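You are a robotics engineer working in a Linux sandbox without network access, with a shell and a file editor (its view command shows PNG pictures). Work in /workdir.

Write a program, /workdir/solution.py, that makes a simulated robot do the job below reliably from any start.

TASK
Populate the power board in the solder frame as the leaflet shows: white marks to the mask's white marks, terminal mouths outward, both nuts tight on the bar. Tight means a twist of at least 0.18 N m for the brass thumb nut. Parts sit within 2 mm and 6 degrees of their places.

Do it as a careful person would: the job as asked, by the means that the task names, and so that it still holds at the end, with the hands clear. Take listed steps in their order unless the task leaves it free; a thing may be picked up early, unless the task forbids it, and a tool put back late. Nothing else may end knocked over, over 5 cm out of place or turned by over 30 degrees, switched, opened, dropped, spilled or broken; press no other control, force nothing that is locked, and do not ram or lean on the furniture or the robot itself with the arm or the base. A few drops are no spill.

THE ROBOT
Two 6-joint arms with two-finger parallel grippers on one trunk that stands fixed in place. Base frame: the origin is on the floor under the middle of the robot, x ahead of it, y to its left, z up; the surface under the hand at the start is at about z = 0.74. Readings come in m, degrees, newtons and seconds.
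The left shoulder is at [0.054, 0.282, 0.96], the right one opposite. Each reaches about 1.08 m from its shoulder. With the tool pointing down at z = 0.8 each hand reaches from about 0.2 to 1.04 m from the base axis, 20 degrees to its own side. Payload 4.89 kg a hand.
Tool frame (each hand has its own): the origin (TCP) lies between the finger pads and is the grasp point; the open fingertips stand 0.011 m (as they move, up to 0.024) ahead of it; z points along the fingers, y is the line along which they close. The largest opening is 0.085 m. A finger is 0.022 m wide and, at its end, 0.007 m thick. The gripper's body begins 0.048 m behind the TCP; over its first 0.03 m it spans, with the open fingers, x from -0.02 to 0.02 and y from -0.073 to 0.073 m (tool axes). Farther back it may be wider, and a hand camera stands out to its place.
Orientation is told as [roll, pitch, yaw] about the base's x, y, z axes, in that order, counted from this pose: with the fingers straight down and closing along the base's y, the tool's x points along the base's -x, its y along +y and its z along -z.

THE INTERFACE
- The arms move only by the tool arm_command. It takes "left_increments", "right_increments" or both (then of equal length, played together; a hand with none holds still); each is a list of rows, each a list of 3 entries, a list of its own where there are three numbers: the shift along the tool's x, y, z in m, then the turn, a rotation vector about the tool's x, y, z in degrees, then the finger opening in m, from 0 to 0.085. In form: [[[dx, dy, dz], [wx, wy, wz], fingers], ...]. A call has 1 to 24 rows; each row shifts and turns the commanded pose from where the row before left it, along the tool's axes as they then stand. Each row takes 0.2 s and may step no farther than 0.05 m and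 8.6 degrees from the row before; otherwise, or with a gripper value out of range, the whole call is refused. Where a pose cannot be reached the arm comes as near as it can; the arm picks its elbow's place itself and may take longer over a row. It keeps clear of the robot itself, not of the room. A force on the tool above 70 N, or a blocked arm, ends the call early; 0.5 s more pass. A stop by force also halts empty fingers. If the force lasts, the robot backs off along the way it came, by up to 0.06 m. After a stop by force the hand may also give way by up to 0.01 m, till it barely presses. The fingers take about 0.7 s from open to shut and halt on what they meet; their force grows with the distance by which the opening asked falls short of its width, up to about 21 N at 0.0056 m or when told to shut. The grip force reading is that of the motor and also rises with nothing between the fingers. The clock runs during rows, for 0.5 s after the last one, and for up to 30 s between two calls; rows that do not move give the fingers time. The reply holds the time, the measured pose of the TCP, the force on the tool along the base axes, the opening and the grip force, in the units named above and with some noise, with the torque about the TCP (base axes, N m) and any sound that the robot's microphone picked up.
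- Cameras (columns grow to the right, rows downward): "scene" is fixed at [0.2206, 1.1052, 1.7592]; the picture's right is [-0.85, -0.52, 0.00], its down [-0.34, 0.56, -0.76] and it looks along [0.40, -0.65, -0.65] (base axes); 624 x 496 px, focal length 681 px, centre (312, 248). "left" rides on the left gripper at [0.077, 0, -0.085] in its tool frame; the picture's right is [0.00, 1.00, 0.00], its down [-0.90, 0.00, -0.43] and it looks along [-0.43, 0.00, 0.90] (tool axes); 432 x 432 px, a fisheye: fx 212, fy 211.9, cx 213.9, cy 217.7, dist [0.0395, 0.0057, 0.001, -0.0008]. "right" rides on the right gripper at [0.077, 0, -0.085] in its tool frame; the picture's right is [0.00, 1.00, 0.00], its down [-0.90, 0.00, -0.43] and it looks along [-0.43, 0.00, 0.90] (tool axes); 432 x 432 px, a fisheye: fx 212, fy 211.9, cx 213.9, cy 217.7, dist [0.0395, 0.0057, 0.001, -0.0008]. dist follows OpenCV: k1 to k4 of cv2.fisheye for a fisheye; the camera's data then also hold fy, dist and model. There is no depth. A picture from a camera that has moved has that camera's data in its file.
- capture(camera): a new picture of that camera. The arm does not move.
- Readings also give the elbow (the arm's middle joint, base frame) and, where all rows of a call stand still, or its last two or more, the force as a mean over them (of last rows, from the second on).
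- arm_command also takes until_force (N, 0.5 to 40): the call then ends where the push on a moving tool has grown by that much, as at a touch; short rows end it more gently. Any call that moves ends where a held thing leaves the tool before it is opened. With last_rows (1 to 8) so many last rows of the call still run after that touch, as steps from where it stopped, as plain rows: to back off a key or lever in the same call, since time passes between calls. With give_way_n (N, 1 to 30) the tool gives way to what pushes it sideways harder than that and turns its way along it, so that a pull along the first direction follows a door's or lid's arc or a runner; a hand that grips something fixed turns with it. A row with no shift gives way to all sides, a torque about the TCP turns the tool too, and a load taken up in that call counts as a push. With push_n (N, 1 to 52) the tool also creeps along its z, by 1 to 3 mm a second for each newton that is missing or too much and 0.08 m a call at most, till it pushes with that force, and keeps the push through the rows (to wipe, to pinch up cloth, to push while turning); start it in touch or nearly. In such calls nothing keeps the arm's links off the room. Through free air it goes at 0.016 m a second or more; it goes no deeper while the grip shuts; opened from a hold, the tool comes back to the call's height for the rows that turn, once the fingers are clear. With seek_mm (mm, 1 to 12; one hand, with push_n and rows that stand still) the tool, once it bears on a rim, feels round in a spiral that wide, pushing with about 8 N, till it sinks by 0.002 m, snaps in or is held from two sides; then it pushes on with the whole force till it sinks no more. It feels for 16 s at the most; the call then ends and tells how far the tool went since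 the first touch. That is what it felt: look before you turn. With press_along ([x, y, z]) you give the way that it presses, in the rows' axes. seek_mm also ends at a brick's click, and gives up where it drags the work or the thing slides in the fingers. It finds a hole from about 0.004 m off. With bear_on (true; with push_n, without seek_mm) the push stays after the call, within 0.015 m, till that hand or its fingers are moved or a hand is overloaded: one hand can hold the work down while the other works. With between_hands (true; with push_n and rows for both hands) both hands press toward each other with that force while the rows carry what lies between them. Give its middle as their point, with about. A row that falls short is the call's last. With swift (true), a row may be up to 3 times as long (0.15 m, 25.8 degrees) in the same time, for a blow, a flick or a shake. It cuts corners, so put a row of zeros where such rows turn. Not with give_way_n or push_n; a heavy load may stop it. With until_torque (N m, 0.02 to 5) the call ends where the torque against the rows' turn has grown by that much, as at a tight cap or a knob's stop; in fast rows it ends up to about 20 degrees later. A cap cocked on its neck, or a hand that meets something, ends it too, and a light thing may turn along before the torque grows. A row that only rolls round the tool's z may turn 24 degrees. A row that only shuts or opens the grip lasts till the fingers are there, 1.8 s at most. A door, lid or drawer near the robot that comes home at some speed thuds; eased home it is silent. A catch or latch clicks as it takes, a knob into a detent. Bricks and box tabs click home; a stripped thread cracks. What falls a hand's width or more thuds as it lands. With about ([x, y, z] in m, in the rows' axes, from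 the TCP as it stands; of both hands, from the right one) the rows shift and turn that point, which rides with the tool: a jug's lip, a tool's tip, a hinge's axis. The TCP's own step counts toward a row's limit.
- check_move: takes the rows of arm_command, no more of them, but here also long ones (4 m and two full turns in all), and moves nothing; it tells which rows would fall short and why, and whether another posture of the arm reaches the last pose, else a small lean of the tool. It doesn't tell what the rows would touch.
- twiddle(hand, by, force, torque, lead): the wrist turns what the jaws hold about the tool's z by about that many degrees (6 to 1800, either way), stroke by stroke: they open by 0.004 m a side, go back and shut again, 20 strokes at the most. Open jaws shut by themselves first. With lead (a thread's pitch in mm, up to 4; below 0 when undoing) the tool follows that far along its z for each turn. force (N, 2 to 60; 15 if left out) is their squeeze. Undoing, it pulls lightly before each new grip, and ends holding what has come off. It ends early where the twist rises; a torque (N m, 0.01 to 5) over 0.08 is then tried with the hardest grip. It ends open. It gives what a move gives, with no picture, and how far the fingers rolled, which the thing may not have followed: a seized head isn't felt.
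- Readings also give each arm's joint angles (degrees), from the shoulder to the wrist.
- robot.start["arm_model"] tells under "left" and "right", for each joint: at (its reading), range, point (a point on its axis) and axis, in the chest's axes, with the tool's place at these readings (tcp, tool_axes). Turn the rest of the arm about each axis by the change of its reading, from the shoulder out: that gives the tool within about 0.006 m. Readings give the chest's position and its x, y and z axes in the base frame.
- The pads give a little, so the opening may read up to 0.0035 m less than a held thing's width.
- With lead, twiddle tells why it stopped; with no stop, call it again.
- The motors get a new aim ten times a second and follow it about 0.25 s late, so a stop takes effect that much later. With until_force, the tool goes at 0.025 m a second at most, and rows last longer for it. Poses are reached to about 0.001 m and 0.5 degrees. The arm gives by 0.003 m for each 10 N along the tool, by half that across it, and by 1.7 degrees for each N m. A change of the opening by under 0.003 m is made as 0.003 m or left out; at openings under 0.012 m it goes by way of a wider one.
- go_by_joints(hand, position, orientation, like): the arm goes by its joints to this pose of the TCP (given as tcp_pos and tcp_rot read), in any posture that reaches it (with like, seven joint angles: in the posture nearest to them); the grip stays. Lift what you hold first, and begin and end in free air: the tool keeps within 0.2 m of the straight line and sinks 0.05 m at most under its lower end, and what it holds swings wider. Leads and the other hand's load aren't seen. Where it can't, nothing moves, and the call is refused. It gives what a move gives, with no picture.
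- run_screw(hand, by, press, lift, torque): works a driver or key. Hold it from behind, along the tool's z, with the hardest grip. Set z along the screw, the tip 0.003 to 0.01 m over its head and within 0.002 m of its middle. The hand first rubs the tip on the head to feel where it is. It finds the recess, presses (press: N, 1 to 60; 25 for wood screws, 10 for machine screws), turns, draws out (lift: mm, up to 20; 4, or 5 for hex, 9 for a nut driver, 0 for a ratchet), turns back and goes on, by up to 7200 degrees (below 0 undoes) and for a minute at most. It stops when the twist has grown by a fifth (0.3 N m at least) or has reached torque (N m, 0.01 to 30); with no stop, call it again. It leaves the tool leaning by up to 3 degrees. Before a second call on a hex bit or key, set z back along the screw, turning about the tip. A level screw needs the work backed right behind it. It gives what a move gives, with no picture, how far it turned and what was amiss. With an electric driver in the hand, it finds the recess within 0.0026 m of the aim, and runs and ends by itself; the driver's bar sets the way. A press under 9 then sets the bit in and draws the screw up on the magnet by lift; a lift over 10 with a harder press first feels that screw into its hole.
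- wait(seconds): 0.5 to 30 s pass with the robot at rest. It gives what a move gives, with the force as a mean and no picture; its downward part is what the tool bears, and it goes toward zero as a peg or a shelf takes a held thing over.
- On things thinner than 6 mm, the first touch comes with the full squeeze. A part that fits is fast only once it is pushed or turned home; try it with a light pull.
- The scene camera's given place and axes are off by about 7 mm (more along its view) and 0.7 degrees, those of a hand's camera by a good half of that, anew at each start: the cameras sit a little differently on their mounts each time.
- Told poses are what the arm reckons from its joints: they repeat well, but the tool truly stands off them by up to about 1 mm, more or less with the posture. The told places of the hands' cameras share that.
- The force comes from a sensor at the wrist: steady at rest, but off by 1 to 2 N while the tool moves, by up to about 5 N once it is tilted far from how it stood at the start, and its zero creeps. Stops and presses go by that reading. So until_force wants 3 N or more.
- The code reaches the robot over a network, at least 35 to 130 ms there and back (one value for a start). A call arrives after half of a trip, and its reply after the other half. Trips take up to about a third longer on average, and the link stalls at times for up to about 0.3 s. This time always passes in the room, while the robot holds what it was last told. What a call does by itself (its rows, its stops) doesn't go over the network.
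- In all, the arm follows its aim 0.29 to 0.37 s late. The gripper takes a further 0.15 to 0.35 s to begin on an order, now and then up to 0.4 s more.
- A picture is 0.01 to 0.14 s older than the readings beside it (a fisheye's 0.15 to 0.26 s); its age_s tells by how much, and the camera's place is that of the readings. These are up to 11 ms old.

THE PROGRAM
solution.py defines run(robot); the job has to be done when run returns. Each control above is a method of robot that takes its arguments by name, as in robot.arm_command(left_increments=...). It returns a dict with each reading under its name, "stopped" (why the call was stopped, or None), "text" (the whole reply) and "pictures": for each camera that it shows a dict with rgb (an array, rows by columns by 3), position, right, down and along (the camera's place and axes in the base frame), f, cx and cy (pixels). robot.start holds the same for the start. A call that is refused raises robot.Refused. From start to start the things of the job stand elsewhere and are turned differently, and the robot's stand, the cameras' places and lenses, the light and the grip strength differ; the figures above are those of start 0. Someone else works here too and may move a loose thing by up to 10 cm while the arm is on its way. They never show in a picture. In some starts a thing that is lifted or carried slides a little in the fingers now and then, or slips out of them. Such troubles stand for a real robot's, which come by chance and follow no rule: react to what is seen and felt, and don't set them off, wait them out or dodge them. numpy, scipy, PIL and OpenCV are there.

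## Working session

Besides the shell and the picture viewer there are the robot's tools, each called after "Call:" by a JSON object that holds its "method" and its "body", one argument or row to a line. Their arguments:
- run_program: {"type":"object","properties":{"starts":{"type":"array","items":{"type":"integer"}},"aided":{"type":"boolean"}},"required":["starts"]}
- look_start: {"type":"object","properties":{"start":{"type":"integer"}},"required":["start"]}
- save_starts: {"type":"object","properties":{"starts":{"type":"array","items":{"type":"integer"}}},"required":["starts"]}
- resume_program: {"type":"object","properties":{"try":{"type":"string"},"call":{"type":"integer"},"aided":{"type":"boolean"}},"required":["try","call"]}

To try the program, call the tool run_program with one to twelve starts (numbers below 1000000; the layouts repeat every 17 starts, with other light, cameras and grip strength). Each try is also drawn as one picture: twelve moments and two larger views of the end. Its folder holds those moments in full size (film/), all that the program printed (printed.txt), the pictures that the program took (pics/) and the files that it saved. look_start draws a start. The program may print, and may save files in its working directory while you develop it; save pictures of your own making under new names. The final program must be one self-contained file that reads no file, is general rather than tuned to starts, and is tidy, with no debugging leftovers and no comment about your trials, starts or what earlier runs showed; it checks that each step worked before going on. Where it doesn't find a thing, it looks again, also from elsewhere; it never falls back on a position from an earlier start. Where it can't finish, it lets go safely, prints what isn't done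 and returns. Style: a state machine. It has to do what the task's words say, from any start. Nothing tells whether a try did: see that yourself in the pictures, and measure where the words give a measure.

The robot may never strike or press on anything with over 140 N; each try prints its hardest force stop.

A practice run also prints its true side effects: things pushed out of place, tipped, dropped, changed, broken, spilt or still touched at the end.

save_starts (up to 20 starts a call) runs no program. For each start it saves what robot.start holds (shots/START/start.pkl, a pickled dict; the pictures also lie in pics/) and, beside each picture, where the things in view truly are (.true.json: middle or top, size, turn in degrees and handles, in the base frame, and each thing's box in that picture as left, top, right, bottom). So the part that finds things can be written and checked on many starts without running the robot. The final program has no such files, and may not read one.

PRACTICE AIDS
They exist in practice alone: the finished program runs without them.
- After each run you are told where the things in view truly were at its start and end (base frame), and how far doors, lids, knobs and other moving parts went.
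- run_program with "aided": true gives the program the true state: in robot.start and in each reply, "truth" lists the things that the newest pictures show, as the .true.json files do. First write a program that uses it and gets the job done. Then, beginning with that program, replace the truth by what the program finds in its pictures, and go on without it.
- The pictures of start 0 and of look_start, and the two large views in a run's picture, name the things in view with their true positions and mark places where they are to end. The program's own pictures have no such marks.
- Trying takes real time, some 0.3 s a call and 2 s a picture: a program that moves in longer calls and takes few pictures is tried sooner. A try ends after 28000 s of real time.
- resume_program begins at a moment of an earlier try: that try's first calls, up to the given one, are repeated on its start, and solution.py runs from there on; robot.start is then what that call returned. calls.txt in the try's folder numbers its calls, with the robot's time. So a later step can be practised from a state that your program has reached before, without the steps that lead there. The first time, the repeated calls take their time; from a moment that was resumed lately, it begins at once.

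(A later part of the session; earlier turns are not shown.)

```bash
cd /workdir; cat src/a_*.py src/b_*.py src/c_*.py
```

```text
import copy
from functools import lru_cache, partial
from itertools import product

import cv2
import numpy as np
from scipy.spatial import ConvexHull
from scipy.spatial.transform import Rotation

# ---------------------------------------------------------------- poses (4 x 4 matrices, metres)

MM = 0.001
X, Y, Z = np.eye(3)


def pose(rot=np.eye(3), at=(0, 0, 0)):
    T = np.eye(4)
    T[:3, :3], T[:3, 3] = rot, at
    return T


def shift(*at):
    return pose(at=np.ravel(at))


def turn(axis, degrees):
    return pose(cv2.Rodrigues(np.radians(degrees) * np.asarray(axis, float))[0])


def flat(x, y, z, yaw):
    return shift(x, y, z) @ turn(Z, yaw)


def twist(v):
    """The pose given by a shift and a rotation vector."""
    return pose(cv2.Rodrigues(np.asarray(v[3:6], float))[0], v[:3])


def axes(y, z, at=(0, 0, 0)):
    return pose(np.array([np.cross(y, z), y, z], float).T, at)


def inv(T):
    return pose(T[:3, :3].T, -T[:3, :3].T @ T[:3, 3])


def put(T, points):
    return np.asarray(points, float) @ T[:3, :3].T + T[:3, 3]


def between(A, B, share):
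    spin = cv2.Rodrigues(A[:3, :3].T @ B[:3, :3])[0].ravel()
    return pose(A[:3, :3] @ cv2.Rodrigues(spin * share)[0], A[:3, 3] + share * (B[:3, 3] - A[:3, 3]))


def raised(T, height):
    return shift(0, 0, height) @ T


def yaw_of(T):
    return np.degrees(np.arctan2(T[1, 0], T[0, 0]))


def angle_between(A, B):
    return np.degrees(np.arccos(np.clip((np.sum(A[:3, :3] * B[:3, :3]) - 1) / 2, -1, 1)))


def apart(A, B):
    return float(np.linalg.norm(A[:3, 3] - B[:3, 3]))


def unit(v):
    return v / np.maximum(np.linalg.norm(v, axis=-1, keepdims=True), 1e-12)


def wrap(degrees):
    return (degrees + 180) % 360 - 180


def around(degrees):
    """Level unit vectors at these angles."""
    a = np.radians(degrees)
    return np.stack([np.cos(a), np.sin(a), 0 * a], -1)


# ---------------------------------------------------------------- the arms and the grippers

SIDES = ("left", "right")
TABLE = 0.74
HAND_DOWN = np.diag([-1.0, 1.0, -1.0])
LENS = np.array([0.077, 0.0, -0.085])
LENS_AXES = np.array([[0, 1, 0], [-0.9027, 0, -0.4302], [-0.4302, 0, 0.9027]]).T
HIP = np.array([0.06, 0.42, 0.96])
UPPER_ARM, FOREARM, ARM_OFFSET, WRIST_LINK, TOOL_LENGTH = 0.425, 0.392, 0.134, 0.1, 0.242
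WRIST_RADIUS, WIDEST = 0.06, 0.085


def tool_pose(position, rpy):
    return pose(Rotation.from_euler("xyz", rpy, degrees=True).as_matrix() @ HAND_DOWN, position)


def posture(side, T):
    """Inverse kinematics for a stack of tool poses: the joints that matter, the reach to spare and the
    height of the wrist's underside."""
    mirror = np.array([1, 1 if side == "left" else -1, 1])
    x, z = T[..., :3, 0] * mirror, T[..., :3, 2] * mirror
    centre = T[..., :3, 3] * mirror - TOOL_LENGTH * z - HIP
    radius = np.maximum(np.hypot(centre[..., 0], centre[..., 1]), ARM_OFFSET)
    heading = np.degrees(np.arctan2(centre[..., 1], centre[..., 0]) + np.arcsin(ARM_OFFSET / radius))
    out, across = around(heading), around(heading + 90)
    link = unit(np.cross(z, across))
    wrist = centre - WRIST_LINK * link
    far, high = np.sum(wrist * out, -1), wrist[..., 2]
    stretch = np.hypot(far, high)
    return dict(spare=np.minimum(UPPER_ARM + FOREARM - stretch, stretch - 0.25),
                swing=np.degrees(np.arcsin(np.clip(np.sum(z * across, -1), -1, 1))),
                nod=np.degrees(np.arctan2(link[..., 2], np.sum(link * out, -1))),
                roll=np.degrees(np.arctan2(np.sum(x * np.cross(z, link), -1), -np.sum(x * link, -1))),
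                underside=np.minimum(high, centre[..., 2]) + HIP[2] - WRIST_RADIUS,
                centre=(centre + HIP) * mirror, across=across * mirror)


def reaches(side, T, spare=0.006):
    q = posture(side, T)
    return ((q["spare"] > spare) & (q["underside"] > TABLE + 0.04)
            & (abs(q["swing"]) < 72) & (abs(q["nod"]) < 80) & (abs(q["roll"]) < 166))


def tip_reach(gap):
    """How far the fingertips stand ahead of the TCP at this opening."""
    return np.sqrt(0.0571 ** 2 - (gap / 2 - 0.0055) ** 2) - 0.0325


def block(xs, ys, zs):
    return np.array([[x, y, z] for x in xs for y in ys for z in zs], float)


def drum(radius, z0, z1, sides=32, at=(0, 0)):
    ring = around(np.arange(sides) * 360 / sides) * radius + [*at, 0]
    return np.vstack([ring + z0 * Z, ring + z1 * Z])


def gripper_pieces(gap):
    """The gripper as convex pieces (their corners in the tool frame); the two pads come first."""
    h, tip = gap / 2 / MM, tip_reach(gap) / MM
    knuckle = -68 - 20 * (gap / WIDEST) ** 1.3
    finger = [
        block((-11, 11), (h, h + 7), (tip - 38, tip)),
        np.vstack([block((-8, 8), (h + 6, h + 11.5), [tip - 5.5]), block((-9, 9), (h + 6, h + 14.5), (tip - 15, tip - 38))]),
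        np.vstack([block((-10, 10), (h + 6, h + 14.5), [tip - 29]),
                   block((-13.5, 13.5), (h + 1, h + 31), (tip - 47, tip - 56))]),
        np.vstack([block((-18, 18), (h + 1.5, h + 14), (tip - 39, tip - 50)), block((-20, 20), (7, 20), (-72, -84))]),
        np.vstack([block((-12, 12), (h + 19, h + 31), (tip - 46, tip - 56)),
                   block((-12, 12), (30, 69), (knuckle - 7, knuckle + 6))])]
    pieces = [piece * [1, sign, 1] for piece in finger for sign in (1, -1)]
    pieces += [np.vstack([block((-17, 17), (-22, 22), [-51]), block((-20, 20), (-42, 42), (-82, -100))]),
               drum(39, -290, -97, 12),
               block((-58, -30), (-20, 20), (-140, -88)),
               block((-17, 17), (-17, 17), (-36, -2)) @ LENS_AXES.T + LENS / MM,
               np.vstack([block([36], (-8, 8), (-132, -118)), block([85], (-8, 8), (-108, -94))])]
    return [piece * MM for piece in pieces]


# ---------------------------------------------------------------- pictures and outline fitting


def hull_order(points):
    return cv2.convexHull(np.asarray(points, np.float32), returnPoints=False).ravel()


def along_loop(corners, step, trim=0.0):
    """Evenly spread points on a closed line, and the line's direction at each."""
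    span = np.roll(corners, -1, 0) - corners
    length = np.linalg.norm(span, axis=1)
    ends = np.cumsum(length)
    s = np.arange(step / 2, ends[-1], step)
    k = np.searchsorted(ends, s)
    rest = ends[k] - s
    keep = (length[k] < 4 * trim) | (np.minimum(rest, length[k] - rest) >= trim)
    way = unit(span[k])
    return (corners[k] + way * (length[k] - rest)[:, None])[keep], way[keep]


def hull_seen_from(corners, eye):
    """The corners of a convex body that make up its outline, in order."""
    ahead = unit(corners.mean(0) - eye)
    side = unit(np.cross(ahead, [0.6, 0.48, 0.64] if abs(ahead @ [0.6, 0.48, 0.64]) < 0.9 else X))
    ray = corners - eye
    depth = np.maximum(ray @ ahead, 1e-3)
    return corners[hull_order(1000 * np.c_[ray @ side, ray @ np.cross(ahead, side)] / depth[:, None])]


class Body:
    """A convex body, told by its corners; its edges in a picture are its outline."""

    def __init__(self, corners, tone=None, step=0.8):
        self.corners, self.tone, self.step = corners * MM, tone, step * MM

    def edges(self, eye):
        points, way = along_loop(hull_seen_from(self.corners, eye), self.step, 1.2 * MM)
        outward = unit(np.cross(way, points - eye))
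        return points, way, outward * np.sign(np.sum(outward * (points - self.corners.mean(0)), 1))[:, None]


class Rim:
    """The edge of a plate or of a hole in it; levels are the (outward step, height) of its profile."""

    def __init__(self, outline, levels, tone, hole=False, step=2.5):
        self.points, self.way = along_loop(np.c_[outline, np.zeros(len(outline))] * MM, step * MM, 1.2 * MM)
        self.outward = np.cross(self.way, Z) * (-1 if hole else 1)
        self.levels, self.tone = np.array(levels, float) * MM, tone

    def edges(self, eye):
        ray = eye - self.points - self.levels[0, 1] * Z
        slope = np.sum(ray * self.outward, 1) / np.maximum(ray[:, 2], 1e-3)
        level = self.levels[np.argmax(self.levels[:, 0] - slope[:, None] * self.levels[:, 1], 1)]
        return self.points + self.outward * level[:, :1] + Z * level[:, 1:], self.way, self.outward


def oblong(width, depth, at=(0, 0)):
    return np.array([[-1, -1], [1, -1], [1, 1], [-1, 1]]) * [width / 2, depth / 2] + at


def circle(diameter, at=(0, 0)):
    return around(np.arange(0, 360, 7.5))[:, :2] * diameter / 2 + at


TABLE_COLOUR = np.array([190.0, 190.0, 169.0])


def all_of(*terms):
    return np.clip(np.minimum.reduce(terms), -1, 1)


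def colour_evidence(rgb, name):
    """From -1 to 1: how surely each pixel of a balanced picture has the named colour."""
    r, g, b = np.moveaxis(rgb + 10, -1, 0)
    warm, cool, light = np.log(r / g), np.log(b / g), np.maximum(np.maximum(r, g), b) - 10
    rules = dict(
        table=lambda: all_of((0.075 - np.hypot(warm, cool + 0.115)) / 0.025, (light - 80) / 20),
        white=lambda: all_of((0.13 - abs(warm)) / 0.04, (0.11 - abs(cool - 0.05)) / 0.03, (light - 110) / 25),
        grey=lambda: all_of((0.13 - abs(cool - warm - 0.14)) / 0.06, (0.11 - abs(warm + 0.06)) / 0.04,
                            (light - 50) / 25),
        black=lambda: all_of((92 - light) / 25, (0.5 - abs(warm)) / 0.15, (0.6 - abs(cool)) / 0.15),
        slate=lambda: all_of((135 - light) / 25, (0.45 - abs(warm)) / 0.1, (0.25 - abs(cool - 0.15)) / 0.08),
        red=lambda: all_of((warm - 0.52) / 0.15, (cool + 0.45) / 0.15, (0.3 - cool) / 0.15),
        pink=lambda: all_of((0.17 - abs(warm - 0.29)) / 0.06, (0.13 - abs(cool - 0.09)) / 0.05, (light - 110) / 25),
        purple=lambda: all_of((cool - 0.3) / 0.12, (warm - 0.02) / 0.1, (light - 45) / 20),
        blue=lambda: all_of((cool - 0.2) / 0.08, (-0.17 - warm) / 0.12, (light - 70) / 20),
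        green=lambda: all_of((-0.22 - warm) / 0.12, (0.08 - cool) / 0.08, (light - 55) / 20),
        orange=lambda: all_of((warm - 0.2) / 0.08, (-0.25 - cool) / 0.12, (cool + 0.35 + 2.2 * warm) / 0.2),
        coil=lambda: all_of((np.maximum(warm, 0) - cool - 0.24) / 0.08,
                            np.maximum((0.26 - warm) / 0.08, (130 - light) / 20), (0.6 - warm - 0.4 * cool) / 0.15),
        brass=lambda: all_of((-0.28 - 2.4 * abs(warm - 0.12) - cool) / 0.15, (light - 55) / 20))
    return np.maximum.reduce([rules[word]() for word in name.split()]).astype(np.float32)


class View:
    """One picture of a hand camera with its pose, and the part of it that nothing blocks."""

    def __init__(self, picture, mount=np.eye(4)):
        self.rgb = picture["rgb"].astype(np.float32)
        self.maps = {}
        u, _, vt = np.linalg.svd(np.array([picture[k] for k in ("right", "down", "along")], float).T)
        self.told = pose(u @ vt, picture["position"])
        self.focal = float(picture["f"]), float(picture["fy"])
        self.middle = float(picture["cx"]), float(picture["cy"])
        self.bend = [float(k) for k in picture["dist"]]
        self.free = np.zeros(self.rgb.shape[:2], np.uint8)
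        cv2.circle(self.free, tuple(np.round(self.middle).astype(int)), int(self.focal[0] * 1.08), 1, -1)
        self.free[:4] = self.free[-4:] = self.free[:, :4] = self.free[:, -4:] = 0
        self.mount(mount)

    def mount(self, correction):
        self.T = self.told @ correction
        self.eye = self.T[:3, 3]

    def moved(self, step):
        """The same picture, as if the camera had been carried along by this step."""
        other = copy.copy(self)
        other.told = step @ self.told
        other.mount(inv(self.told) @ self.T)
        return other

    def table_tint(self, start, widths):
        """The logs of the table's red and blue over its green, and its green, as this camera shows them."""
        sample = cv2.blur(self.rgb, (3, 3))[::4, ::4][self.free[::4, ::4] > 0]
        sample = sample[sample.min(1) > 70]
        tint, found, green = np.log(sample[:, ::2] / sample[:, 1:2]), start, 185.0
        for width in widths:
            near = np.linalg.norm(tint - found, axis=1) < width
            if near.sum() > 400:
                found, green = np.median(tint[near], 0), np.median(sample[near, 1])
        return found, green

    def balance(self, cast):
        """Scale the colours so that the table gets its standard colour."""
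        green = self.table_tint(cast, (0.04, 0.03))[1]
        self.rgb *= (TABLE_COLOUR / green / np.exp([cast[0], 0, cast[1]])).astype(np.float32)

    def map(self, name):
        """A picture-sized map: "light", its log "shade", "ridge" (thin light lines) or the evidence for colours."""
        if name not in self.maps:
            if name == "light":
                self.maps[name] = self.rgb.min(2)
            elif name == "shade":
                self.maps[name] = np.log(self.map("light") + 15)
            elif name == "ridge":
                thin = cv2.morphologyEx(self.map("light"), cv2.MORPH_TOPHAT, np.ones((5, 5), np.uint8))
                self.maps[name] = cv2.dilate(thin, cv2.getStructuringElement(cv2.MORPH_CROSS, (3, 3)))
            else:
                self.maps[name] = colour_evidence(cv2.GaussianBlur(self.rgb, (0, 0), 0.6), name)
            for old in list(self.maps)[:-5]:
                del self.maps[old]
        return self.maps[name]

    def pixels(self, Q):
        """Where points given in the camera's frame show."""
        x, y = Q[..., 0], Q[..., 1]
        r = np.sqrt(x * x + y * y) + 1e-12
        off = np.minimum(np.arctan2(r, Q[..., 2]), 1.9)
        t, (k1, k2, k3, k4) = off * off, self.bend
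        scale = off * (1 + t * (k1 + t * (k2 + t * (k3 + t * k4)))) / r
        return np.stack([x * scale * self.focal[0] + self.middle[0], y * scale * self.focal[1] + self.middle[1]], -1)

    def project(self, points):
        kind = np.float32 if points.size > 9000 else float
        return self.pixels((points.astype(kind) - self.eye.astype(kind)) @ self.T[:3, :3].astype(kind))

    def without(self, bodies, margin=2):
        """The same view with the pixels of these convex bodies marked as blocked."""
        other = copy.copy(self)
        other.free = self.free.copy()
        for corners in bodies:
            if put(inv(self.T), corners)[:, 2].max() > 0.005:
                rim = self.project(along_loop(hull_seen_from(corners, self.eye), 1.5 * MM)[0])
                rim = [np.round(rim * 8).astype(np.int32)]
                cv2.fillPoly(other.free, rim, 0, shift=3)
                cv2.polylines(other.free, rim, True, 0, 2 * margin + 1, shift=3)
        return other

    def read(self, image, uv, how=cv2.INTER_LINEAR):
        grid = uv.reshape(-1, uv.shape[-2], 2).astype(np.float32)
        return cv2.remap(image, grid, None, how).reshape(uv.shape[:-1] + image.shape[2:])

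    def clear(self, uv):
        return self.read(self.free, uv, cv2.INTER_NEAREST) > 0

    def find_edges(self, T, piece, reach):
        """Search across each model edge for the picture's edge: (points, normals, offsets, number sought)."""
        points, way, outward = piece.edges(put(inv(T), self.eye))
        if not len(points):
            return points, np.zeros((0, 2)), np.zeros(0), 0
        uv = self.project(put(T, points))
        along = unit(self.project(put(T, points + 1e-4 * way)) - uv)
        normal = along[:, ::-1] * [1, -1]
        normal *= np.sign(np.sum(normal * (self.project(put(T, points + 1e-4 * outward)) - uv), 1))[:, None]
        s = np.arange(-reach - 1, reach + 1.01, 0.5)
        line = uv[:, None] + s[:, None] * normal[:, None]
        colours = sum(self.read(self.rgb, line + k * along[:, None], cv2.INTER_CUBIC) for k in (-1, 0, 1)) / 3
        change = colours[:, :-2] - colours[:, 2:]
        rise = np.linalg.norm(change, axis=2) if piece.tone is None else change @ unit(np.array(piece.tone))
        inner = rise[:, 1:-1]
        peaks = inner * (inner >= rise[:, :-2]) * (inner >= rise[:, 2:]) * self.clear(line)[:, 2:-2]
        best = np.argmax(peaks * np.exp(-0.7 * (s[2:-2] / reach) ** 2), 1)
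        rows = np.arange(len(best))
        a, b, c = rise[rows, best], rise[rows, best + 1], rise[rows, best + 2]
        offset = s[best + 2] + 0.25 * np.clip((a - c) / np.minimum(a - 2 * b + c, -1e-6), -1, 1)
        seen = self.clear(uv)
        ok = seen & (peaks[rows, best] > 7)
        return points[ok], normal[ok], (np.sum(normal * uv, 1) + offset)[ok], int(seen.sum())


def fit_outline(views, pieces, place, spread, reaches_px=(5, 3, 2, 1.5), mount=None):
    """Fit parameters so that the model's edges meet the pictures' edges.

    place(x, k) is the model's pose for view k and spread the prior deviation of each parameter;
    mount(x), if given, is the camera's correction. Returns x and the share of edge points that agree.
    """
    spread = np.asarray(spread, float)
    x, share = np.zeros(len(spread)), 0.0

    def camera(view, x):
        return view.T if mount is None else view.told @ mount(x)

    def misfit(x):
        return np.concatenate([np.sum(view.pixels(put(inv(camera(view, x)) @ place(x, k), points)) * normal, 1) - level
                               for k, (view, (points, normal, level)) in enumerate(zip(views, found))])

    for reach in reaches_px:
        found, sought = [], 0
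        for k, view in enumerate(views):
            T = view.T @ inv(camera(view, x)) @ place(x, k)
            hits = [view.find_edges(T, piece, reach) for piece in pieces]
            found.append([np.concatenate([hit[i] for hit in hits]) for i in range(3)])
            sought += sum(hit[3] for hit in hits)
        r = misfit(x)
        if len(r) < 8:
            return x, 0.0
        slope = np.stack([(misfit(x + 1e-5 * e) - r) / 1e-5 for e in np.eye(len(x))], 1)
        step = np.zeros(len(x))
        for width in np.geomspace(0.6 * reach, max(0.2 * reach, 0.4), 8):
            weight = 0.7 / (1 + ((r + slope @ step) / width) ** 2) ** 2 / width ** 2
            step = -np.linalg.solve(slope.T @ (weight[:, None] * slope) + np.diag(spread ** -2.0),
                                    slope.T @ (weight * r) + x * spread ** -2.0)
        x = x + step
        share = np.sum(abs(misfit(x)) < 0.7) / max(sought, 1)
    return x, share
```

```bash
cd /workdir; cat src/d_*.py src/e_*.py
```

```text
# ---------------------------------------------------------------- what the things look like (sizes in mm)

LEAD = 4.5
WHITE, DARK = (1, 1, 1), (-1, -1, -1)
HALF_TURNS = [np.eye(4), turn(Z, 180), turn(X, 180), turn(Y, 180)]
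BOX_RESTS = [np.eye(4), turn(X, 90), turn(Y, 90)]


def brick(width, depth, height, at=(0, 0, 0)):
    return block((-width / 2, width / 2), (-depth / 2, depth / 2), (-height / 2, height / 2)) + at


def slab(width, depth, z0, z1, at=(0, 0)):
    return brick(width, depth, z1 - z0, (*at, (z0 + z1) / 2))


class Cue:
    """A sign of how a thing is turned: some spots are lighter than others by about step (below 0: are not)."""

    def __init__(self, light, dark, normal, step=60.0, image="light", slack=-0.2):
        self.light, self.dark = np.array(light) * MM, np.array(dark) * MM
        self.normal, self.step, self.image, self.slack = np.array(normal, float), step, image, slack
        self.middle = self.light.mean(0)

    def judge(self, views, T):
        """For a stack of poses: near 1 where the sign shows, below 0 where it should show and does not."""
        total, weights = 0.0, 0.25
        for view in views:
            ray = view.eye - T[:, :3, :3] @ self.middle - T[:, :3, 3]
            weight = np.clip(np.sum(unit(ray) * (T[:, :3, :3] @ self.normal), 1) + self.slack, 0, 0.5)
            weight *= np.minimum(0.16 / np.linalg.norm(ray, axis=1), 1.2) ** 2
            levels = []
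            for spots in (self.light, self.dark):
                uv = view.project(spots @ T[:, :3, :3].transpose(0, 2, 1) + T[:, None, :3, 3])
                clear = view.clear(uv)
                weight = weight * np.clip(2 * clear.mean(1) - 1, 0, 1)
                levels.append(np.sum(view.read(view.map(self.image), uv) * clear, 1) / np.maximum(clear.sum(1), 1))
            rise = (levels[0] - levels[1]) / self.step
            total = total + weight * (np.clip(rise if self.step > 0 else 0.8 - abs(rise), -0.3, 1.3) - 0.3)
            weights = weights + weight
        return total / weights


class Stripe:
    """A white stripe on a round thing, about its -x: on a ring of spots it spans half degrees to either side."""

    STEP = 3
    TURNS = [flip @ turn(Z, angle) for flip in HALF_TURNS[::2] for angle in range(0, 360, 3)]

    def __init__(self, radius, heights, half, on_top=False):
        outward = around(np.arange(180.0, 540, self.STEP))[:, None]
        self.spots = (outward * radius + np.array(heights)[:, None] * Z) * MM
        self.normals, self.half = outward * 0 + Z if on_top else outward, round(half / self.STEP)

    def judge(self, views, T):
        """Like a cue's, for a pose in all TURNS."""
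        return np.concatenate([self.votes(views, base) for base in T[::len(self.spots)]])

    def votes(self, views, T):
        def ahead(values, steps):
            return np.array([np.roll(values, -k) for k in steps])

        spots, total, weights = put(T, self.spots), 0.0, 0.25
        for view in views:
            uv, ray = view.project(spots), view.eye - spots
            clear = view.clear(uv)
            light = np.sum(view.read(view.map("light"), uv) * clear, 1) / np.maximum(clear.sum(1), 1)
            seen = np.mean(clear * np.clip(np.sum(unit(ray) * (self.normals @ T[:3, :3].T), 2) - 0.45, 0, 0.4), 1)
            seen *= min(0.16 / np.linalg.norm(ray.mean((0, 1))), 1.2) ** 2
            for side in (1, -1):
                within, beyond = (side * (self.half + way * np.arange(1, 5)) for way in (-1, 1))
                rise = np.log(ahead(light, within).mean(0) + 15) - np.log(ahead(light, beyond).mean(0) + 15)
                weight = ahead(seen, np.r_[within[:2], beyond[:2]]).min(0) * (ahead(seen, [within[3], beyond[3]]).min(0) > 0)
                total, weights = total + weight * (np.clip(rise / 1.1, -0.3, 1.8) - 0.3), weights + weight
            dark = ahead(seen * np.clip((70 - light) / 30, 0, 1), range(2 - self.half, self.half - 1)).mean(0)
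            total, weights = total - 2 * dark, weights + dark
        return total / weights


class Border:
    """A straight border of white print: its ends, the way out of the white, and its face's normal."""

    def __init__(self, start, end, outward, normal):
        self.points, self.outward, self.normal = np.linspace(start, end, 16) * MM, outward, normal
        self.slack, self.steepest = ((-1, -0.5, 0, 0.5, 1), 0.3) if normal[2] else ((0,), 0.5)

    def contrast(self, view, T):
        """For a stack of poses: from 0 to 1, how sharply the picture steps from white to dark along the border."""
        def pixels(step):
            return view.project((self.points + step * self.outward) @ T[:, :3, :3].transpose(0, 2, 1) + T[:, None, :3, 3])

        uv, light = pixels(0.0), view.map("light")
        along = unit(uv[:, -1:] - uv[:, :1])
        out = along[..., ::-1] * [1, -1]
        out = out * np.sign(np.sum(out * (pixels(MM) - uv), -1, keepdims=True))
        ray = unit(view.eye - T[:, :3, :3] @ self.points.mean(0) - T[:, :3, 3])
        seen = view.clear(uv) * np.clip((np.sum(ray * (T[:, :3, :3] @ self.normal), 1) - self.steepest) * 12, 0, 1)[:, None]
        deep = view.read(light, pixels(-1.8 * MM))
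        rises = [np.minimum(view.read(light, uv + (k - 0.8) * out), 1.3 * deep) - view.read(light, uv + (k + 0.8) * out)
                 for k in self.slack]
        return np.max([np.mean(seen * np.sqrt(np.clip(rise - 8, 0, 150) / 150), 1) for rise in rises], 0)


def lead_cue(leads, bottom):
    on = np.array([[x, y, bottom - z] for x, y in leads for z in (2.0, 2.8, 3.6)])
    return Cue(on, np.vstack([on + 3.5 * X, on - 3.5 * X]), -Z, 25.0, "ridge", 0.25)


def band_cue(width, depth, top):
    across = np.linspace(-0.35, 0.35, 5) * depth
    return Cue(block(np.array([2.2, 3.8]) - width / 2, across, [top]),
               block([7.6 - width / 2, width / 2 - 1.8], across, [top]), Z, 0.7, "shade")


class Kind:
    """A sort of thing.

    solids: its convex pieces, with their shades; edges: what shows in a picture; colour: its colour names;
    turns: the turns that keep its outline, told apart by the cues; rests: how it may lie on a table;
    borders: the print that tells a round thing's turn more finely;
    faces: for each closing direction of a grip, the solid that the pads bear on (ends: the same for top and leads);
    alike: the turns about its upright axis that make no difference.
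    """

    def __init__(self, name, colour, solids, edges=None, cues=(), turns=HALF_TURNS[:2], rests=BOX_RESTS[:1],
                 faces=(), leads=(), borders=(), pale=None, alike=(0,), shades=None):
        self.name, self.colour, self.cues, self.rests, self.pale = name, colour, cues, rests, pale
        self.shades = shades or [colour.split()[0]] * len(solids)
        self.solids = [solid * MM for solid in solids]
        self.edges, self.borders = edges or [Body(solid) for solid in solids], list(borders)
        self.turns, self.alike, self.leads = np.array(turns), alike, leads
        self.faces = [(around(angle), solid * MM) for angle, solid in faces]
        corners = np.vstack(self.solids)
        self.bottom, self.top = corners[:, 2].min(), corners[:, 2].max()
        tips = [[x * MM, y * MM, self.bottom - LEAD * MM] for x, y in leads]
        self.corners = np.vstack([corners] + tips)
        self.radius = np.linalg.norm(self.corners[:, :2], axis=1).max()
        self.round = len(faces) > 2
        self.ends = [(Z, self.corners)] if tips and cues else []


def box_part(name, colour, size, leads, cues, turns=HALF_TURNS, **more):
    body = brick(*size)
    return Kind(name, colour, [body], [Body(brick(*(np.array(size) - 0.4)))], cues + [lead_cue(leads, -size[2] / 2)],
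                turns, BOX_RESTS, [(0, body), (90, body)], leads, **more)


def can_part(name, colour, diameter, height, pitch):
    r, h = diameter / 2, height / 2
    body, leads = drum(r, -h, h, 48), [(-pitch, 0), (pitch, 0)]
    cues = [Stripe(r, np.linspace(6.5 - h, h - 2.5, 9), 30), Stripe(0.78 * r, [h], 42, True), lead_cue(leads, -h)]
    borders = [Border(around(180.0 + 30 * s) * r + (6 - h) * Z, around(180.0 + 30 * s) * r + (h - 2) * Z,
                      around(180.0 + 120 * s), around(180.0 + 30 * s)) for s in (1, -1)]
    borders.append(Border((-0.58 * r, -0.6 * r, h), (-0.58 * r, 0.6 * r, h), X, Z))
    return Kind(name, colour, [body], [Body(drum(r - 0.15, 0.1 - h, h - 0.1, 48))], cues, Stripe.TURNS, BOX_RESTS[:2],
                [(angle, body) for angle in range(0, 180, 15)], leads, borders, pale="white black")


def choke_part():
    base = slab(26, 17, -15.25, -6.25)
    ring = np.vstack([around(np.arange(0, 360, 12))[:, [0, 2, 1]] * (7.8 + 4.7 * np.cos(a)) + [0, 4.7 * np.sin(a), 2.75]
                      for a in np.radians(np.arange(-90, 91, 30))])
    disc = drum(12.5, -5, 5)[:, [0, 2, 1]] + [0, 0, 2.75]
    rests = [np.eye(4), turn(X, 102), turn(X, -102), turn(Y, 90), turn(Y, -90)]
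    return Kind("choke", "black coil", [base, disc], [Body(base), Body(ring)], turns=HALF_TURNS[:1],
                rests=rests, faces=[(0, base), (90, disc)], leads=block((-8, 8), (-5, 5), [0])[:, :2],
                pale="orange green", alike=(0, 180))


def terminal_part():
    poles = np.array([-7.5, 0, 7.5])
    cues = [Cue(block(poles, (-1.6, 1.6), [11]), np.vstack([block(poles, (-4.8, 4.8), [11]),
                block((-3.75, 3.75), (-2.6, 2.6), [11])]), Z, 0.25, "shade")]
    cues += [Cue(block(poles, [7.5 * side], (-4, 8)), block(poles, [7.5 * side], (2, 3.5)), side * Y, -0.5 * side, "shade")
             for side in (1, -1)]
    return box_part("terminal", "grey", (24, 15, 22), [(x, 2.5) for x in poles], cues,
                    [turn(Y, a) @ T for a in (0, 90) for T in HALF_TURNS])


def nut_part():
    head = drum(13, -5, 5)
    cues = [Cue(drum(4.6, z, z, 4), [[0, 0, z]], np.sign(z) * Z, 1.0, "brass") for z in (5, -11)]
    return Kind("nut", "brass", [head, drum(6, -11, -5)], [Body(drum(12.8, -5, 5))], cues, HALF_TURNS[::2],
                [turn(X, angle) for angle in (0, 180, 90, 55)], [(angle, head) for angle in range(0, 180, 30)],
                alike=range(0, 360, 30))


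BIG = can_part("large capacitor", "black", 25, 35, 5)
PURPLE = can_part("purple capacitor", "purple", 18, 27, 3.75)
CHOKE, TERMINAL, NUT = choke_part(), terminal_part(), nut_part()
RELAY = box_part("relay", "black", (29, 14, 22), block((-10.6, 4, 10.5), (-3.8, 3.8), [0])[:, :2],
                 [band_cue(29, 14, 11)], pale="white")
TRANSFORMER = box_part("transformer", "blue", (33, 28, 27), [(-10, -10), (-10, 10), (7, -10), (7, 10)],
                       [band_cue(33, 28, 13.5)], [turn(X, a) @ T for a in (0, 90) for T in HALF_TURNS], pale="white")
FILM = box_part("film capacitor", "red", (27, 12, 22), [(-11, 0), (11, 0)],
                [Cue(block(range(-8, 9, 2), [6 * s], (1.5, 2.8)), block(range(-8, 9, 2), [6 * s], (-1.5, -2.8)),
                     s * Y, 35.0) for s in (1, -1)], alike=(0, 180))
PARTS = {CHOKE: 1, BIG: 2, FILM: 2, TRANSFORMER: 1, PURPLE: 2, TERMINAL: 2, RELAY: 2, NUT: 2}

# The frame's axes: x along its length, y away from the posts, z up from the table.
LEDGE, BOARD_TOP, PLATE_TOP, MASK_TOP, SHOULDER, BAR_TOP, STUD_TOP = 8.4, 10.0, 13.0, 18.0, 37.3, 47.3, 59.0
PITCH, THREAD = 1.0 * MM, 6.2 * MM
POSTS = [(-128, -44), (128, -44)]
PINS = [(-107.6, 36), (107.6, 36)]
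HEAT_SINK = (0, 44)

# The leaflet's step, the part, the middle of its window, and the turn that brings mark to mark or mouth outward.
WINDOWS = [(4, CHOKE, (43, 43), 0), (4, BIG, (-43, 43), 90), (4, BIG, (-80, 43), 90),
           (5, FILM, (80, 43), 0), (5, FILM, (-30, 0), 90), (5, TRANSFORMER, (-70, 0), 0),
           (6, PURPLE, (38, 0), 180), (6, PURPLE, (76, 0), 90),
           (7, TERMINAL, (-75, -44), 0), (7, TERMINAL, (75, -44), 0), (7, RELAY, (-26, -44), 0), (7, RELAY, (26, -44), 0)]


def window_outline(kind, at, yaw):
    width, depth = np.ptp(kind.solids[0][:, :2], axis=0) / MM + 0.6
    return circle(width, at) if kind.round else oblong(*((depth, width) if yaw % 180 else (width, depth)), at)


def frame_kind():
    posts = [drum(7.5, PLATE_TOP, SHOULDER, 24, at) for at in POSTS]
    solids = [slab(46, 148, 0, PLATE_TOP, (119 * s, 0)) for s in (1, -1)]
    solids += [slab(284, 14, 0, PLATE_TOP, (0, 67 * s)) for s in (1, -1)]
    solids += [slab(284, 10, 0, 19, (0, 79 * s)) for s in (1, -1)] + posts
    solids += [drum(2.6, SHOULDER, STUD_TOP, 8, at) for at in POSTS] + [drum(2, PLATE_TOP, 25, 8, at) for at in PINS]
    edges = [Rim(oblong(192, 120), [(0, 3), (0, 8)], DARK, hole=True)]
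    edges += [Rim(oblong(284, 10, (0, 79 * s)), [(0, 19)], WHITE) for s in (1, -1)] + [Body(post) for post in posts]
    label = np.arange(-28, 29, 4)
    cues = [Cue(block(label, [79], [19]), block(label, [-79], [19]), Z),
            Cue(block((-128, 128), (-47, -41), [SHOULDER]), block((-128, 128), (47, 41), [SHOULDER]), Z)]
    return Kind("frame", "slate", solids, edges, cues, shades=["black grey"] * 12)


def board_kind():
    sink = slab(34, 20, 1.6, 33.6, HEAT_SINK)
    spots = block((-12, -6, 0, 6, 12), (40, 44, 48), [12])
    return Kind("board", "green", [slab(200, 128, 0, 1.6), sink],
                [Rim(oblong(200, 128), [(0, 1.6), (0, 0)], None), Body(sink, DARK, 1.5)],
                [Cue(spots * [1, -1, 1], spots, Z, 30.0)], faces=[(0, sink), (90, sink)], shades=["green", "black grey"])


def mask_kind():
    knob = drum(10, 15, 35)
    edges = [Rim(oblong(230, 136), [(0, 5), (0, 0)], (1, 0, -1)), Body(knob, DARK, 1.2)]
    edges += [Rim(window_outline(*window[1:]), [(0, 2.6), (0, 0)], (1, 0, -1), hole=True) for window in WINDOWS]
    label = block(np.arange(-22, 23, 4), (-64.5, -59.5), [5])
    return Kind("mask", "orange", [slab(230, 136, 0, 5), knob], edges, [Cue(label, label * [1, -1, 1], Z)],
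                faces=[(angle, knob) for angle in range(0, 180, 15)], shades=["orange", "black"])


def bar_kind():
    body = slab(274, 16, 0, 10)
    return Kind("bar", "blue", [body, slab(170, 12, -4, 0)], [Body(body, step=1.5)], turns=HALF_TURNS[:1],
                faces=[(90, slab(40, 16, 0, 10))], alike=(0, 180))


FRAME, BOARD, MASK, BAR = frame_kind(), board_kind(), mask_kind(), bar_kind()
FOAM = Kind("foam", "pink", [slab(178, 116, 0, 11)], [Rim(oblong(170, 108), [(0, 11)], (0, -1, 0))],
            turns=HALF_TURNS[:1])
LEAFLET_WIDTH, LEAFLET_HEIGHT, LEAFLET_RUN = 427, 260, 150


# ---------------------------------------------------------------- finding things in pictures

CHART_CORNER, CHART_STEP, CHART_SHAPE = np.array([0.48, -0.72]), 0.002, (400, 780)
CHART_GRID = (np.stack(np.indices(CHART_SHAPE), -1) * CHART_STEP + CHART_CORNER).astype(np.float32)


def chart_points(height):
    return np.dstack([CHART_GRID, np.zeros(CHART_SHAPE, np.float32) + np.float32(TABLE + height)])


def chart_cells(points):
    """The (row, column) of the table chart under each point."""
    cells = np.round((np.asarray(points)[..., :2] - CHART_CORNER) / CHART_STEP).astype(int)
    return tuple(np.clip(cells[..., i], 0, CHART_SHAPE[i] - 1) for i in (0, 1))


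def chart(views, height, colour, flattest=0.55):
    """The evidence for a colour at some height over the table, from all views; steep views count most."""
    points = chart_points(height)
    total, weights = np.zeros(CHART_SHAPE, np.float32), np.full(CHART_SHAPE, 2e-3, np.float32)
    for view in views:
        near = np.argwhere(unit(view.eye - points[::4, ::4])[..., 2] > flattest) * 4
        if len(near):
            part = tuple(slice(near[:, i].min(), near[:, i].max() + 1) for i in (0, 1))
            uv = view.project(points[part])
            weight = view.clear(uv) * np.maximum(unit(view.eye - points[part])[..., 2] - flattest, 0) ** 2
            weights[part] += weight
            total[part] += weight * view.read(view.map(colour), uv)
    return total / weights


def paint(image, T, corners, value=1.0, margin=0.0):
    """Fill the outline of a convex body, seen from above, into a chart."""
    cells = ((put(T, corners)[:, :2] - CHART_CORNER) / CHART_STEP)[:, ::-1]
    rim = [np.round(cells[hull_order(cells)] * 8).astype(np.int32)]
    cv2.fillPoly(image, rim, value, shift=3)
    if margin:
        cv2.polylines(image, rim, True, value, int(2 * margin / CHART_STEP) + 1, shift=3)


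def disc(radius):
    return cv2.getStructuringElement(cv2.MORPH_ELLIPSE, (2 * int(round(radius / CHART_STEP)) + 1,) * 2)


def match_shape(evidence, filled, empty, yaws):
    """The level pose at which some solids best cover the evidence and others stay off it, and how well (up to 1)."""
    half = 2 * int(np.abs(np.vstack(empty)[:, :2]).max() / CHART_STEP * 0.72) + 1
    middle = CHART_CORNER + (half - 0.5) * CHART_STEP

    def coarse(image):
        return cv2.resize(image, None, fx=0.5, fy=0.5, interpolation=cv2.INTER_AREA)

    best, evidence = (None, -9.0), coarse(evidence)
    for yaw in yaws:
        shapes = np.zeros((2, 2 * half, 2 * half), np.float32)
        for shape, solids in zip(shapes, (filled, empty)):
            for solid in solids:
                paint(shape, flat(*middle, 0, yaw), solid)
        on, off = coarse(shapes[0]), coarse(np.maximum(shapes[1] - shapes[0], 0))
        score = cv2.filter2D(evidence, -1, 0.65 * on / on.sum() - 0.35 * off / off.sum(), borderType=cv2.BORDER_CONSTANT)
        cell = np.unravel_index(np.argmax(score), score.shape)
        if score[cell] > best[1]:
            best = (flat(*(CHART_CORNER + (2 * np.array(cell) + 0.5) * CHART_STEP), TABLE, yaw), score[cell])
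    return best


def match_flat(kind, evidence):
    """Where a large flat thing (its first solids) lies on a chart of its colour, but for a half turn."""
    wider = [solid + np.sign(solid - solid.mean(0)) * 0.012 for solid in kind.solids[:4]]
    T, score = match_shape(evidence, kind.solids[:4], wider, np.arange(0, 180, 3))
    return shift(0, 0, -kind.bottom) @ T, score


def nudged(T, x):
    """The pose, shifted and turned about its own origin by a small step along the outer axes."""
    return pose(twist(x)[:3, :3] @ T[:3, :3], T[:3, 3] + x[:3])


def refine(kind, T, views, play, lean, reaches_px=(4, 3, 2, 1.5)):
    """Fit a pose to the edges, free by about play (m) along and lean (rad) about the base's axes."""
    spread = np.r_[np.broadcast_to(play, 3), np.broadcast_to(lean, 3)]
    x, share = fit_outline(views, kind.edges, lambda x, k: nudged(T, x), spread, reaches_px)
    return nudged(T, x), share


def orient(kind, T, views, trust=0.0):
    """Of the poses with this outline, the one that the cues speak for, and by how much over any unlike one."""
    if not kind.cues:
        return T, 9.0
    poses = T @ kind.turns
    alike = np.array([turn(Z, yaw)[:3, :3] for yaw in kind.alike])

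    def nearness(P):
        traces = np.einsum("kij,nij->kn", P[:3, :3] @ alike, poses[:, :3, :3]).max(0)
        return np.maximum(1 - np.arccos(np.clip((traces - 1) / 2, -1, 1)) / 0.7, 0)

    votes = sum(cue.judge(views, poses) for cue in kind.cues) + trust * nearness(T) - 1e-3 * (np.arange(len(poses)) > 0)
    best = poses[np.argmax(votes)]
    lead = votes.max() - votes[nearness(best) == 0].max()
    if kind.borders:
        yaws = np.arange(-28, 28.5)
        best, turns = T if trust and angle_between(best, T) < 32 else best, np.array([turn(Z, yaw) for yaw in yaws])
        contrast = sum(border.contrast(view, poses) for view in views
                       for poses in [refine(kind, best, [view], 0.15 * MM, 1e-4, (2, 1.5))[0] @ turns]
                       for border in kind.borders)
        best = best @ turns[np.argmax(np.convolve(contrast, [0.25, 0.5, 0.25], "same") - 0.08 * (yaws / 12) ** 2)]
    return best, lead


def part_evidence(view, kind):
    """Like the view's map of the kind's colour, but its print does not count against it."""
    if not kind.pale:
        return view.map(kind.colour)
    return np.maximum(view.map(kind.colour), 0.6 * view.map(kind.pale) - 0.4)


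def inside(corners, points, margin=0.0):
    planes = ConvexHull(corners).equations
    near = ((points >= corners.min(0) - margin) & (points <= corners.max(0) + margin)).all(-1)
    near[near] = (points[near] @ planes[:, :-1].T + planes[:, -1]).max(-1) <= margin
    return near


VOXEL = 1.5 * MM


@lru_cache
def postures_of(kind):
    """The ways a part may lie or lean: rotations, leans, the origin's height, and voxels just in and outside it."""
    cloud = np.random.default_rng(0).uniform(-0.026, 0.026, (20000, 3))
    depth = [np.any([inside(solid, cloud, margin * MM) for solid in kind.solids], 0) for margin in (-3, -1, 2, 4)]
    tips = [(0, 0)] + [(lean, way) for lean in (14, 28) for way in range(0, 360, 60)]
    ways = [(turn(Z, yaw) @ turn(around(float(way)), lean) @ rest, lean) for rest in kind.rests
            for yaw in range(0, 1 if kind.round and abs(rest[2, 2]) > 0.99 else 180 if kind.cues else 360, 15)
            for lean, way in tips]
    probes = [np.array([np.round(put(R, points) / VOXEL) for R, _ in ways], np.int32)
              for points in (cloud[depth[1] & ~depth[0]][:70], cloud[depth[3] & ~depth[2]][:50])]
    heights = np.array([-put(R, np.vstack(kind.solids))[:, 2].min() for R, _ in ways])
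    return [R for R, _ in ways], np.array([lean for _, lean in ways]), heights, *probes


def guesses(kind, views, near, floor, ground):
    """Rough poses at which the part fills the space that has its colour in all views.

    First those at which it may lean on something as high as the ground, then those at which it rests on the floor.
    """
    corner = np.r_[near[:2] - 0.042, TABLE - 0.012]
    shape = (58, 58, int((ground + 0.066) / VOXEL) + 2)
    voxels = (np.stack(np.indices(shape), -1) * VOXEL + corner).reshape(shape[0], -1, 3).astype(np.float32)
    total, seen, least = 0.0, 0.3, 1.0
    for view in views:
        uv = view.project(voxels)
        value, clear = view.read(part_evidence(view, kind), uv), view.clear(uv)
        total, seen, least = total + value * clear, seen + clear, np.minimum(least, np.where(clear, value, 1))
    fill, spill = (total / seen).ravel().astype(np.float32), least.ravel().astype(np.float32)
    strides = np.array([shape[1] * shape[2], shape[2], 1], np.int32)
    rotations, leans, heights, within, without = postures_of(kind)

    def best_place(k, cells, low=-0.0015, high=ground + 0.006):
        lift = corner[2] + cells[:, 2] * VOXEL - TABLE - heights[k]
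        cells = cells[(lift > low - VOXEL / 2) & (lift <= high + VOXEL / 2)]
        if not len(cells):
            return -9.0, np.zeros(3), np.eye(4)
        start = (cells @ strides)[:, None]
        score = (fill.take(start + within[k] @ strides, mode="clip").mean(1)
                 - 0.5 * spill.take(start + without[k] @ strides, mode="clip").mean(1))
        cell = cells[np.argmax(score)]
        at = corner + cell * VOXEL
        at[2] = TABLE + heights[k] + low if low == high else at[2]
        return score.max() - 0.002 * leans[k], cell, shift(at) @ rotations[k]

    def distinct(places, count):
        chosen = []
        for _, _, T in sorted(places, key=lambda place: -place[0])[:80]:
            if len(chosen) < count and all(outline_gap(kind, T, other) > 0.0028 for other in chosen):
                chosen.append(T)
        return chosen

    level, area = np.flatnonzero(leans == 0), block(*[range(20, 38, 2)] * 2, range(shape[2])).astype(np.int32)
    upright = [k for k in level if rotations[k][2, 2] > 0.99 and len(kind.leads)]
    resting = distinct([best_place(k, area, floor, floor) for k in level if kind.cues or k not in upright], 2)
    resting += distinct([best_place(k, area, *[floor + LEAD * MM] * 2) for k in upright if not kind.round], 1)
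    resting += [best_place(k, area, floor, floor)[2] for k in level if kind is NUT and abs(rotations[k][2, 2]) > 0.99]
    middle = max((best_place(k, area) for k in level), key=lambda place: place[0])[1]
    area = (middle + block(*[range(-3, 4)] * 3)).astype(np.int32)
    return distinct([best_place(k, area) for k in range(len(leans))], 4), resting


def outline_gap(kind, A, B, ways=unit(np.random.default_rng(1).normal(size=(60, 3)))):
    """How far apart the surfaces of a part at two poses lie at most."""
    a, b = ((put(T, np.vstack(kind.solids)) @ ways.T).max(0) for T in (A, B))
    return abs(a - b).max()


def likeness(kind, T, views):
    """For each view, from -1 to 1: does the part's colour fill its outline and end there?"""
    marks = []
    for view in views:
        points, _, outward = Body(np.vstack([edge.corners for edge in kind.edges]) / MM).edges(put(inv(T), view.eye))
        rings = np.stack([points * 0.3, points * 0.65, points - 1.5 * MM * outward, points + 2.2 * MM * outward])
        uv = view.project(put(T, rings))
        value, clear = view.read(part_evidence(view, kind), uv), view.clear(uv)
        marks.append(np.sum(value * clear * [[0.15], [0.2], [0.3], [-0.35]]) / len(points) / max(clear.mean(), 0.5))
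    return np.array(marks)


def locate_part(kind, views, near, floor, ground):
    """The best pose of a part of this kind near a point, and its merit (above 1 for a good fit)."""
    leaning, resting = guesses(kind, views, near, floor, ground)
    fits = [(*refine(kind, T, views, 0.002, 0.12, (3, 2, 1.5)), 0.0) for T in leaning]
    fits += [(*refine(kind, T, views, (0.002, 0.002, 0.0002), (0.005, 0.005, 0.12)), 0.1) for T in resting]
    return max(((T, share + bonus + likeness(kind, T, views).mean()) for T, share, bonus in fits),
               key=lambda fit: fit[1])
```

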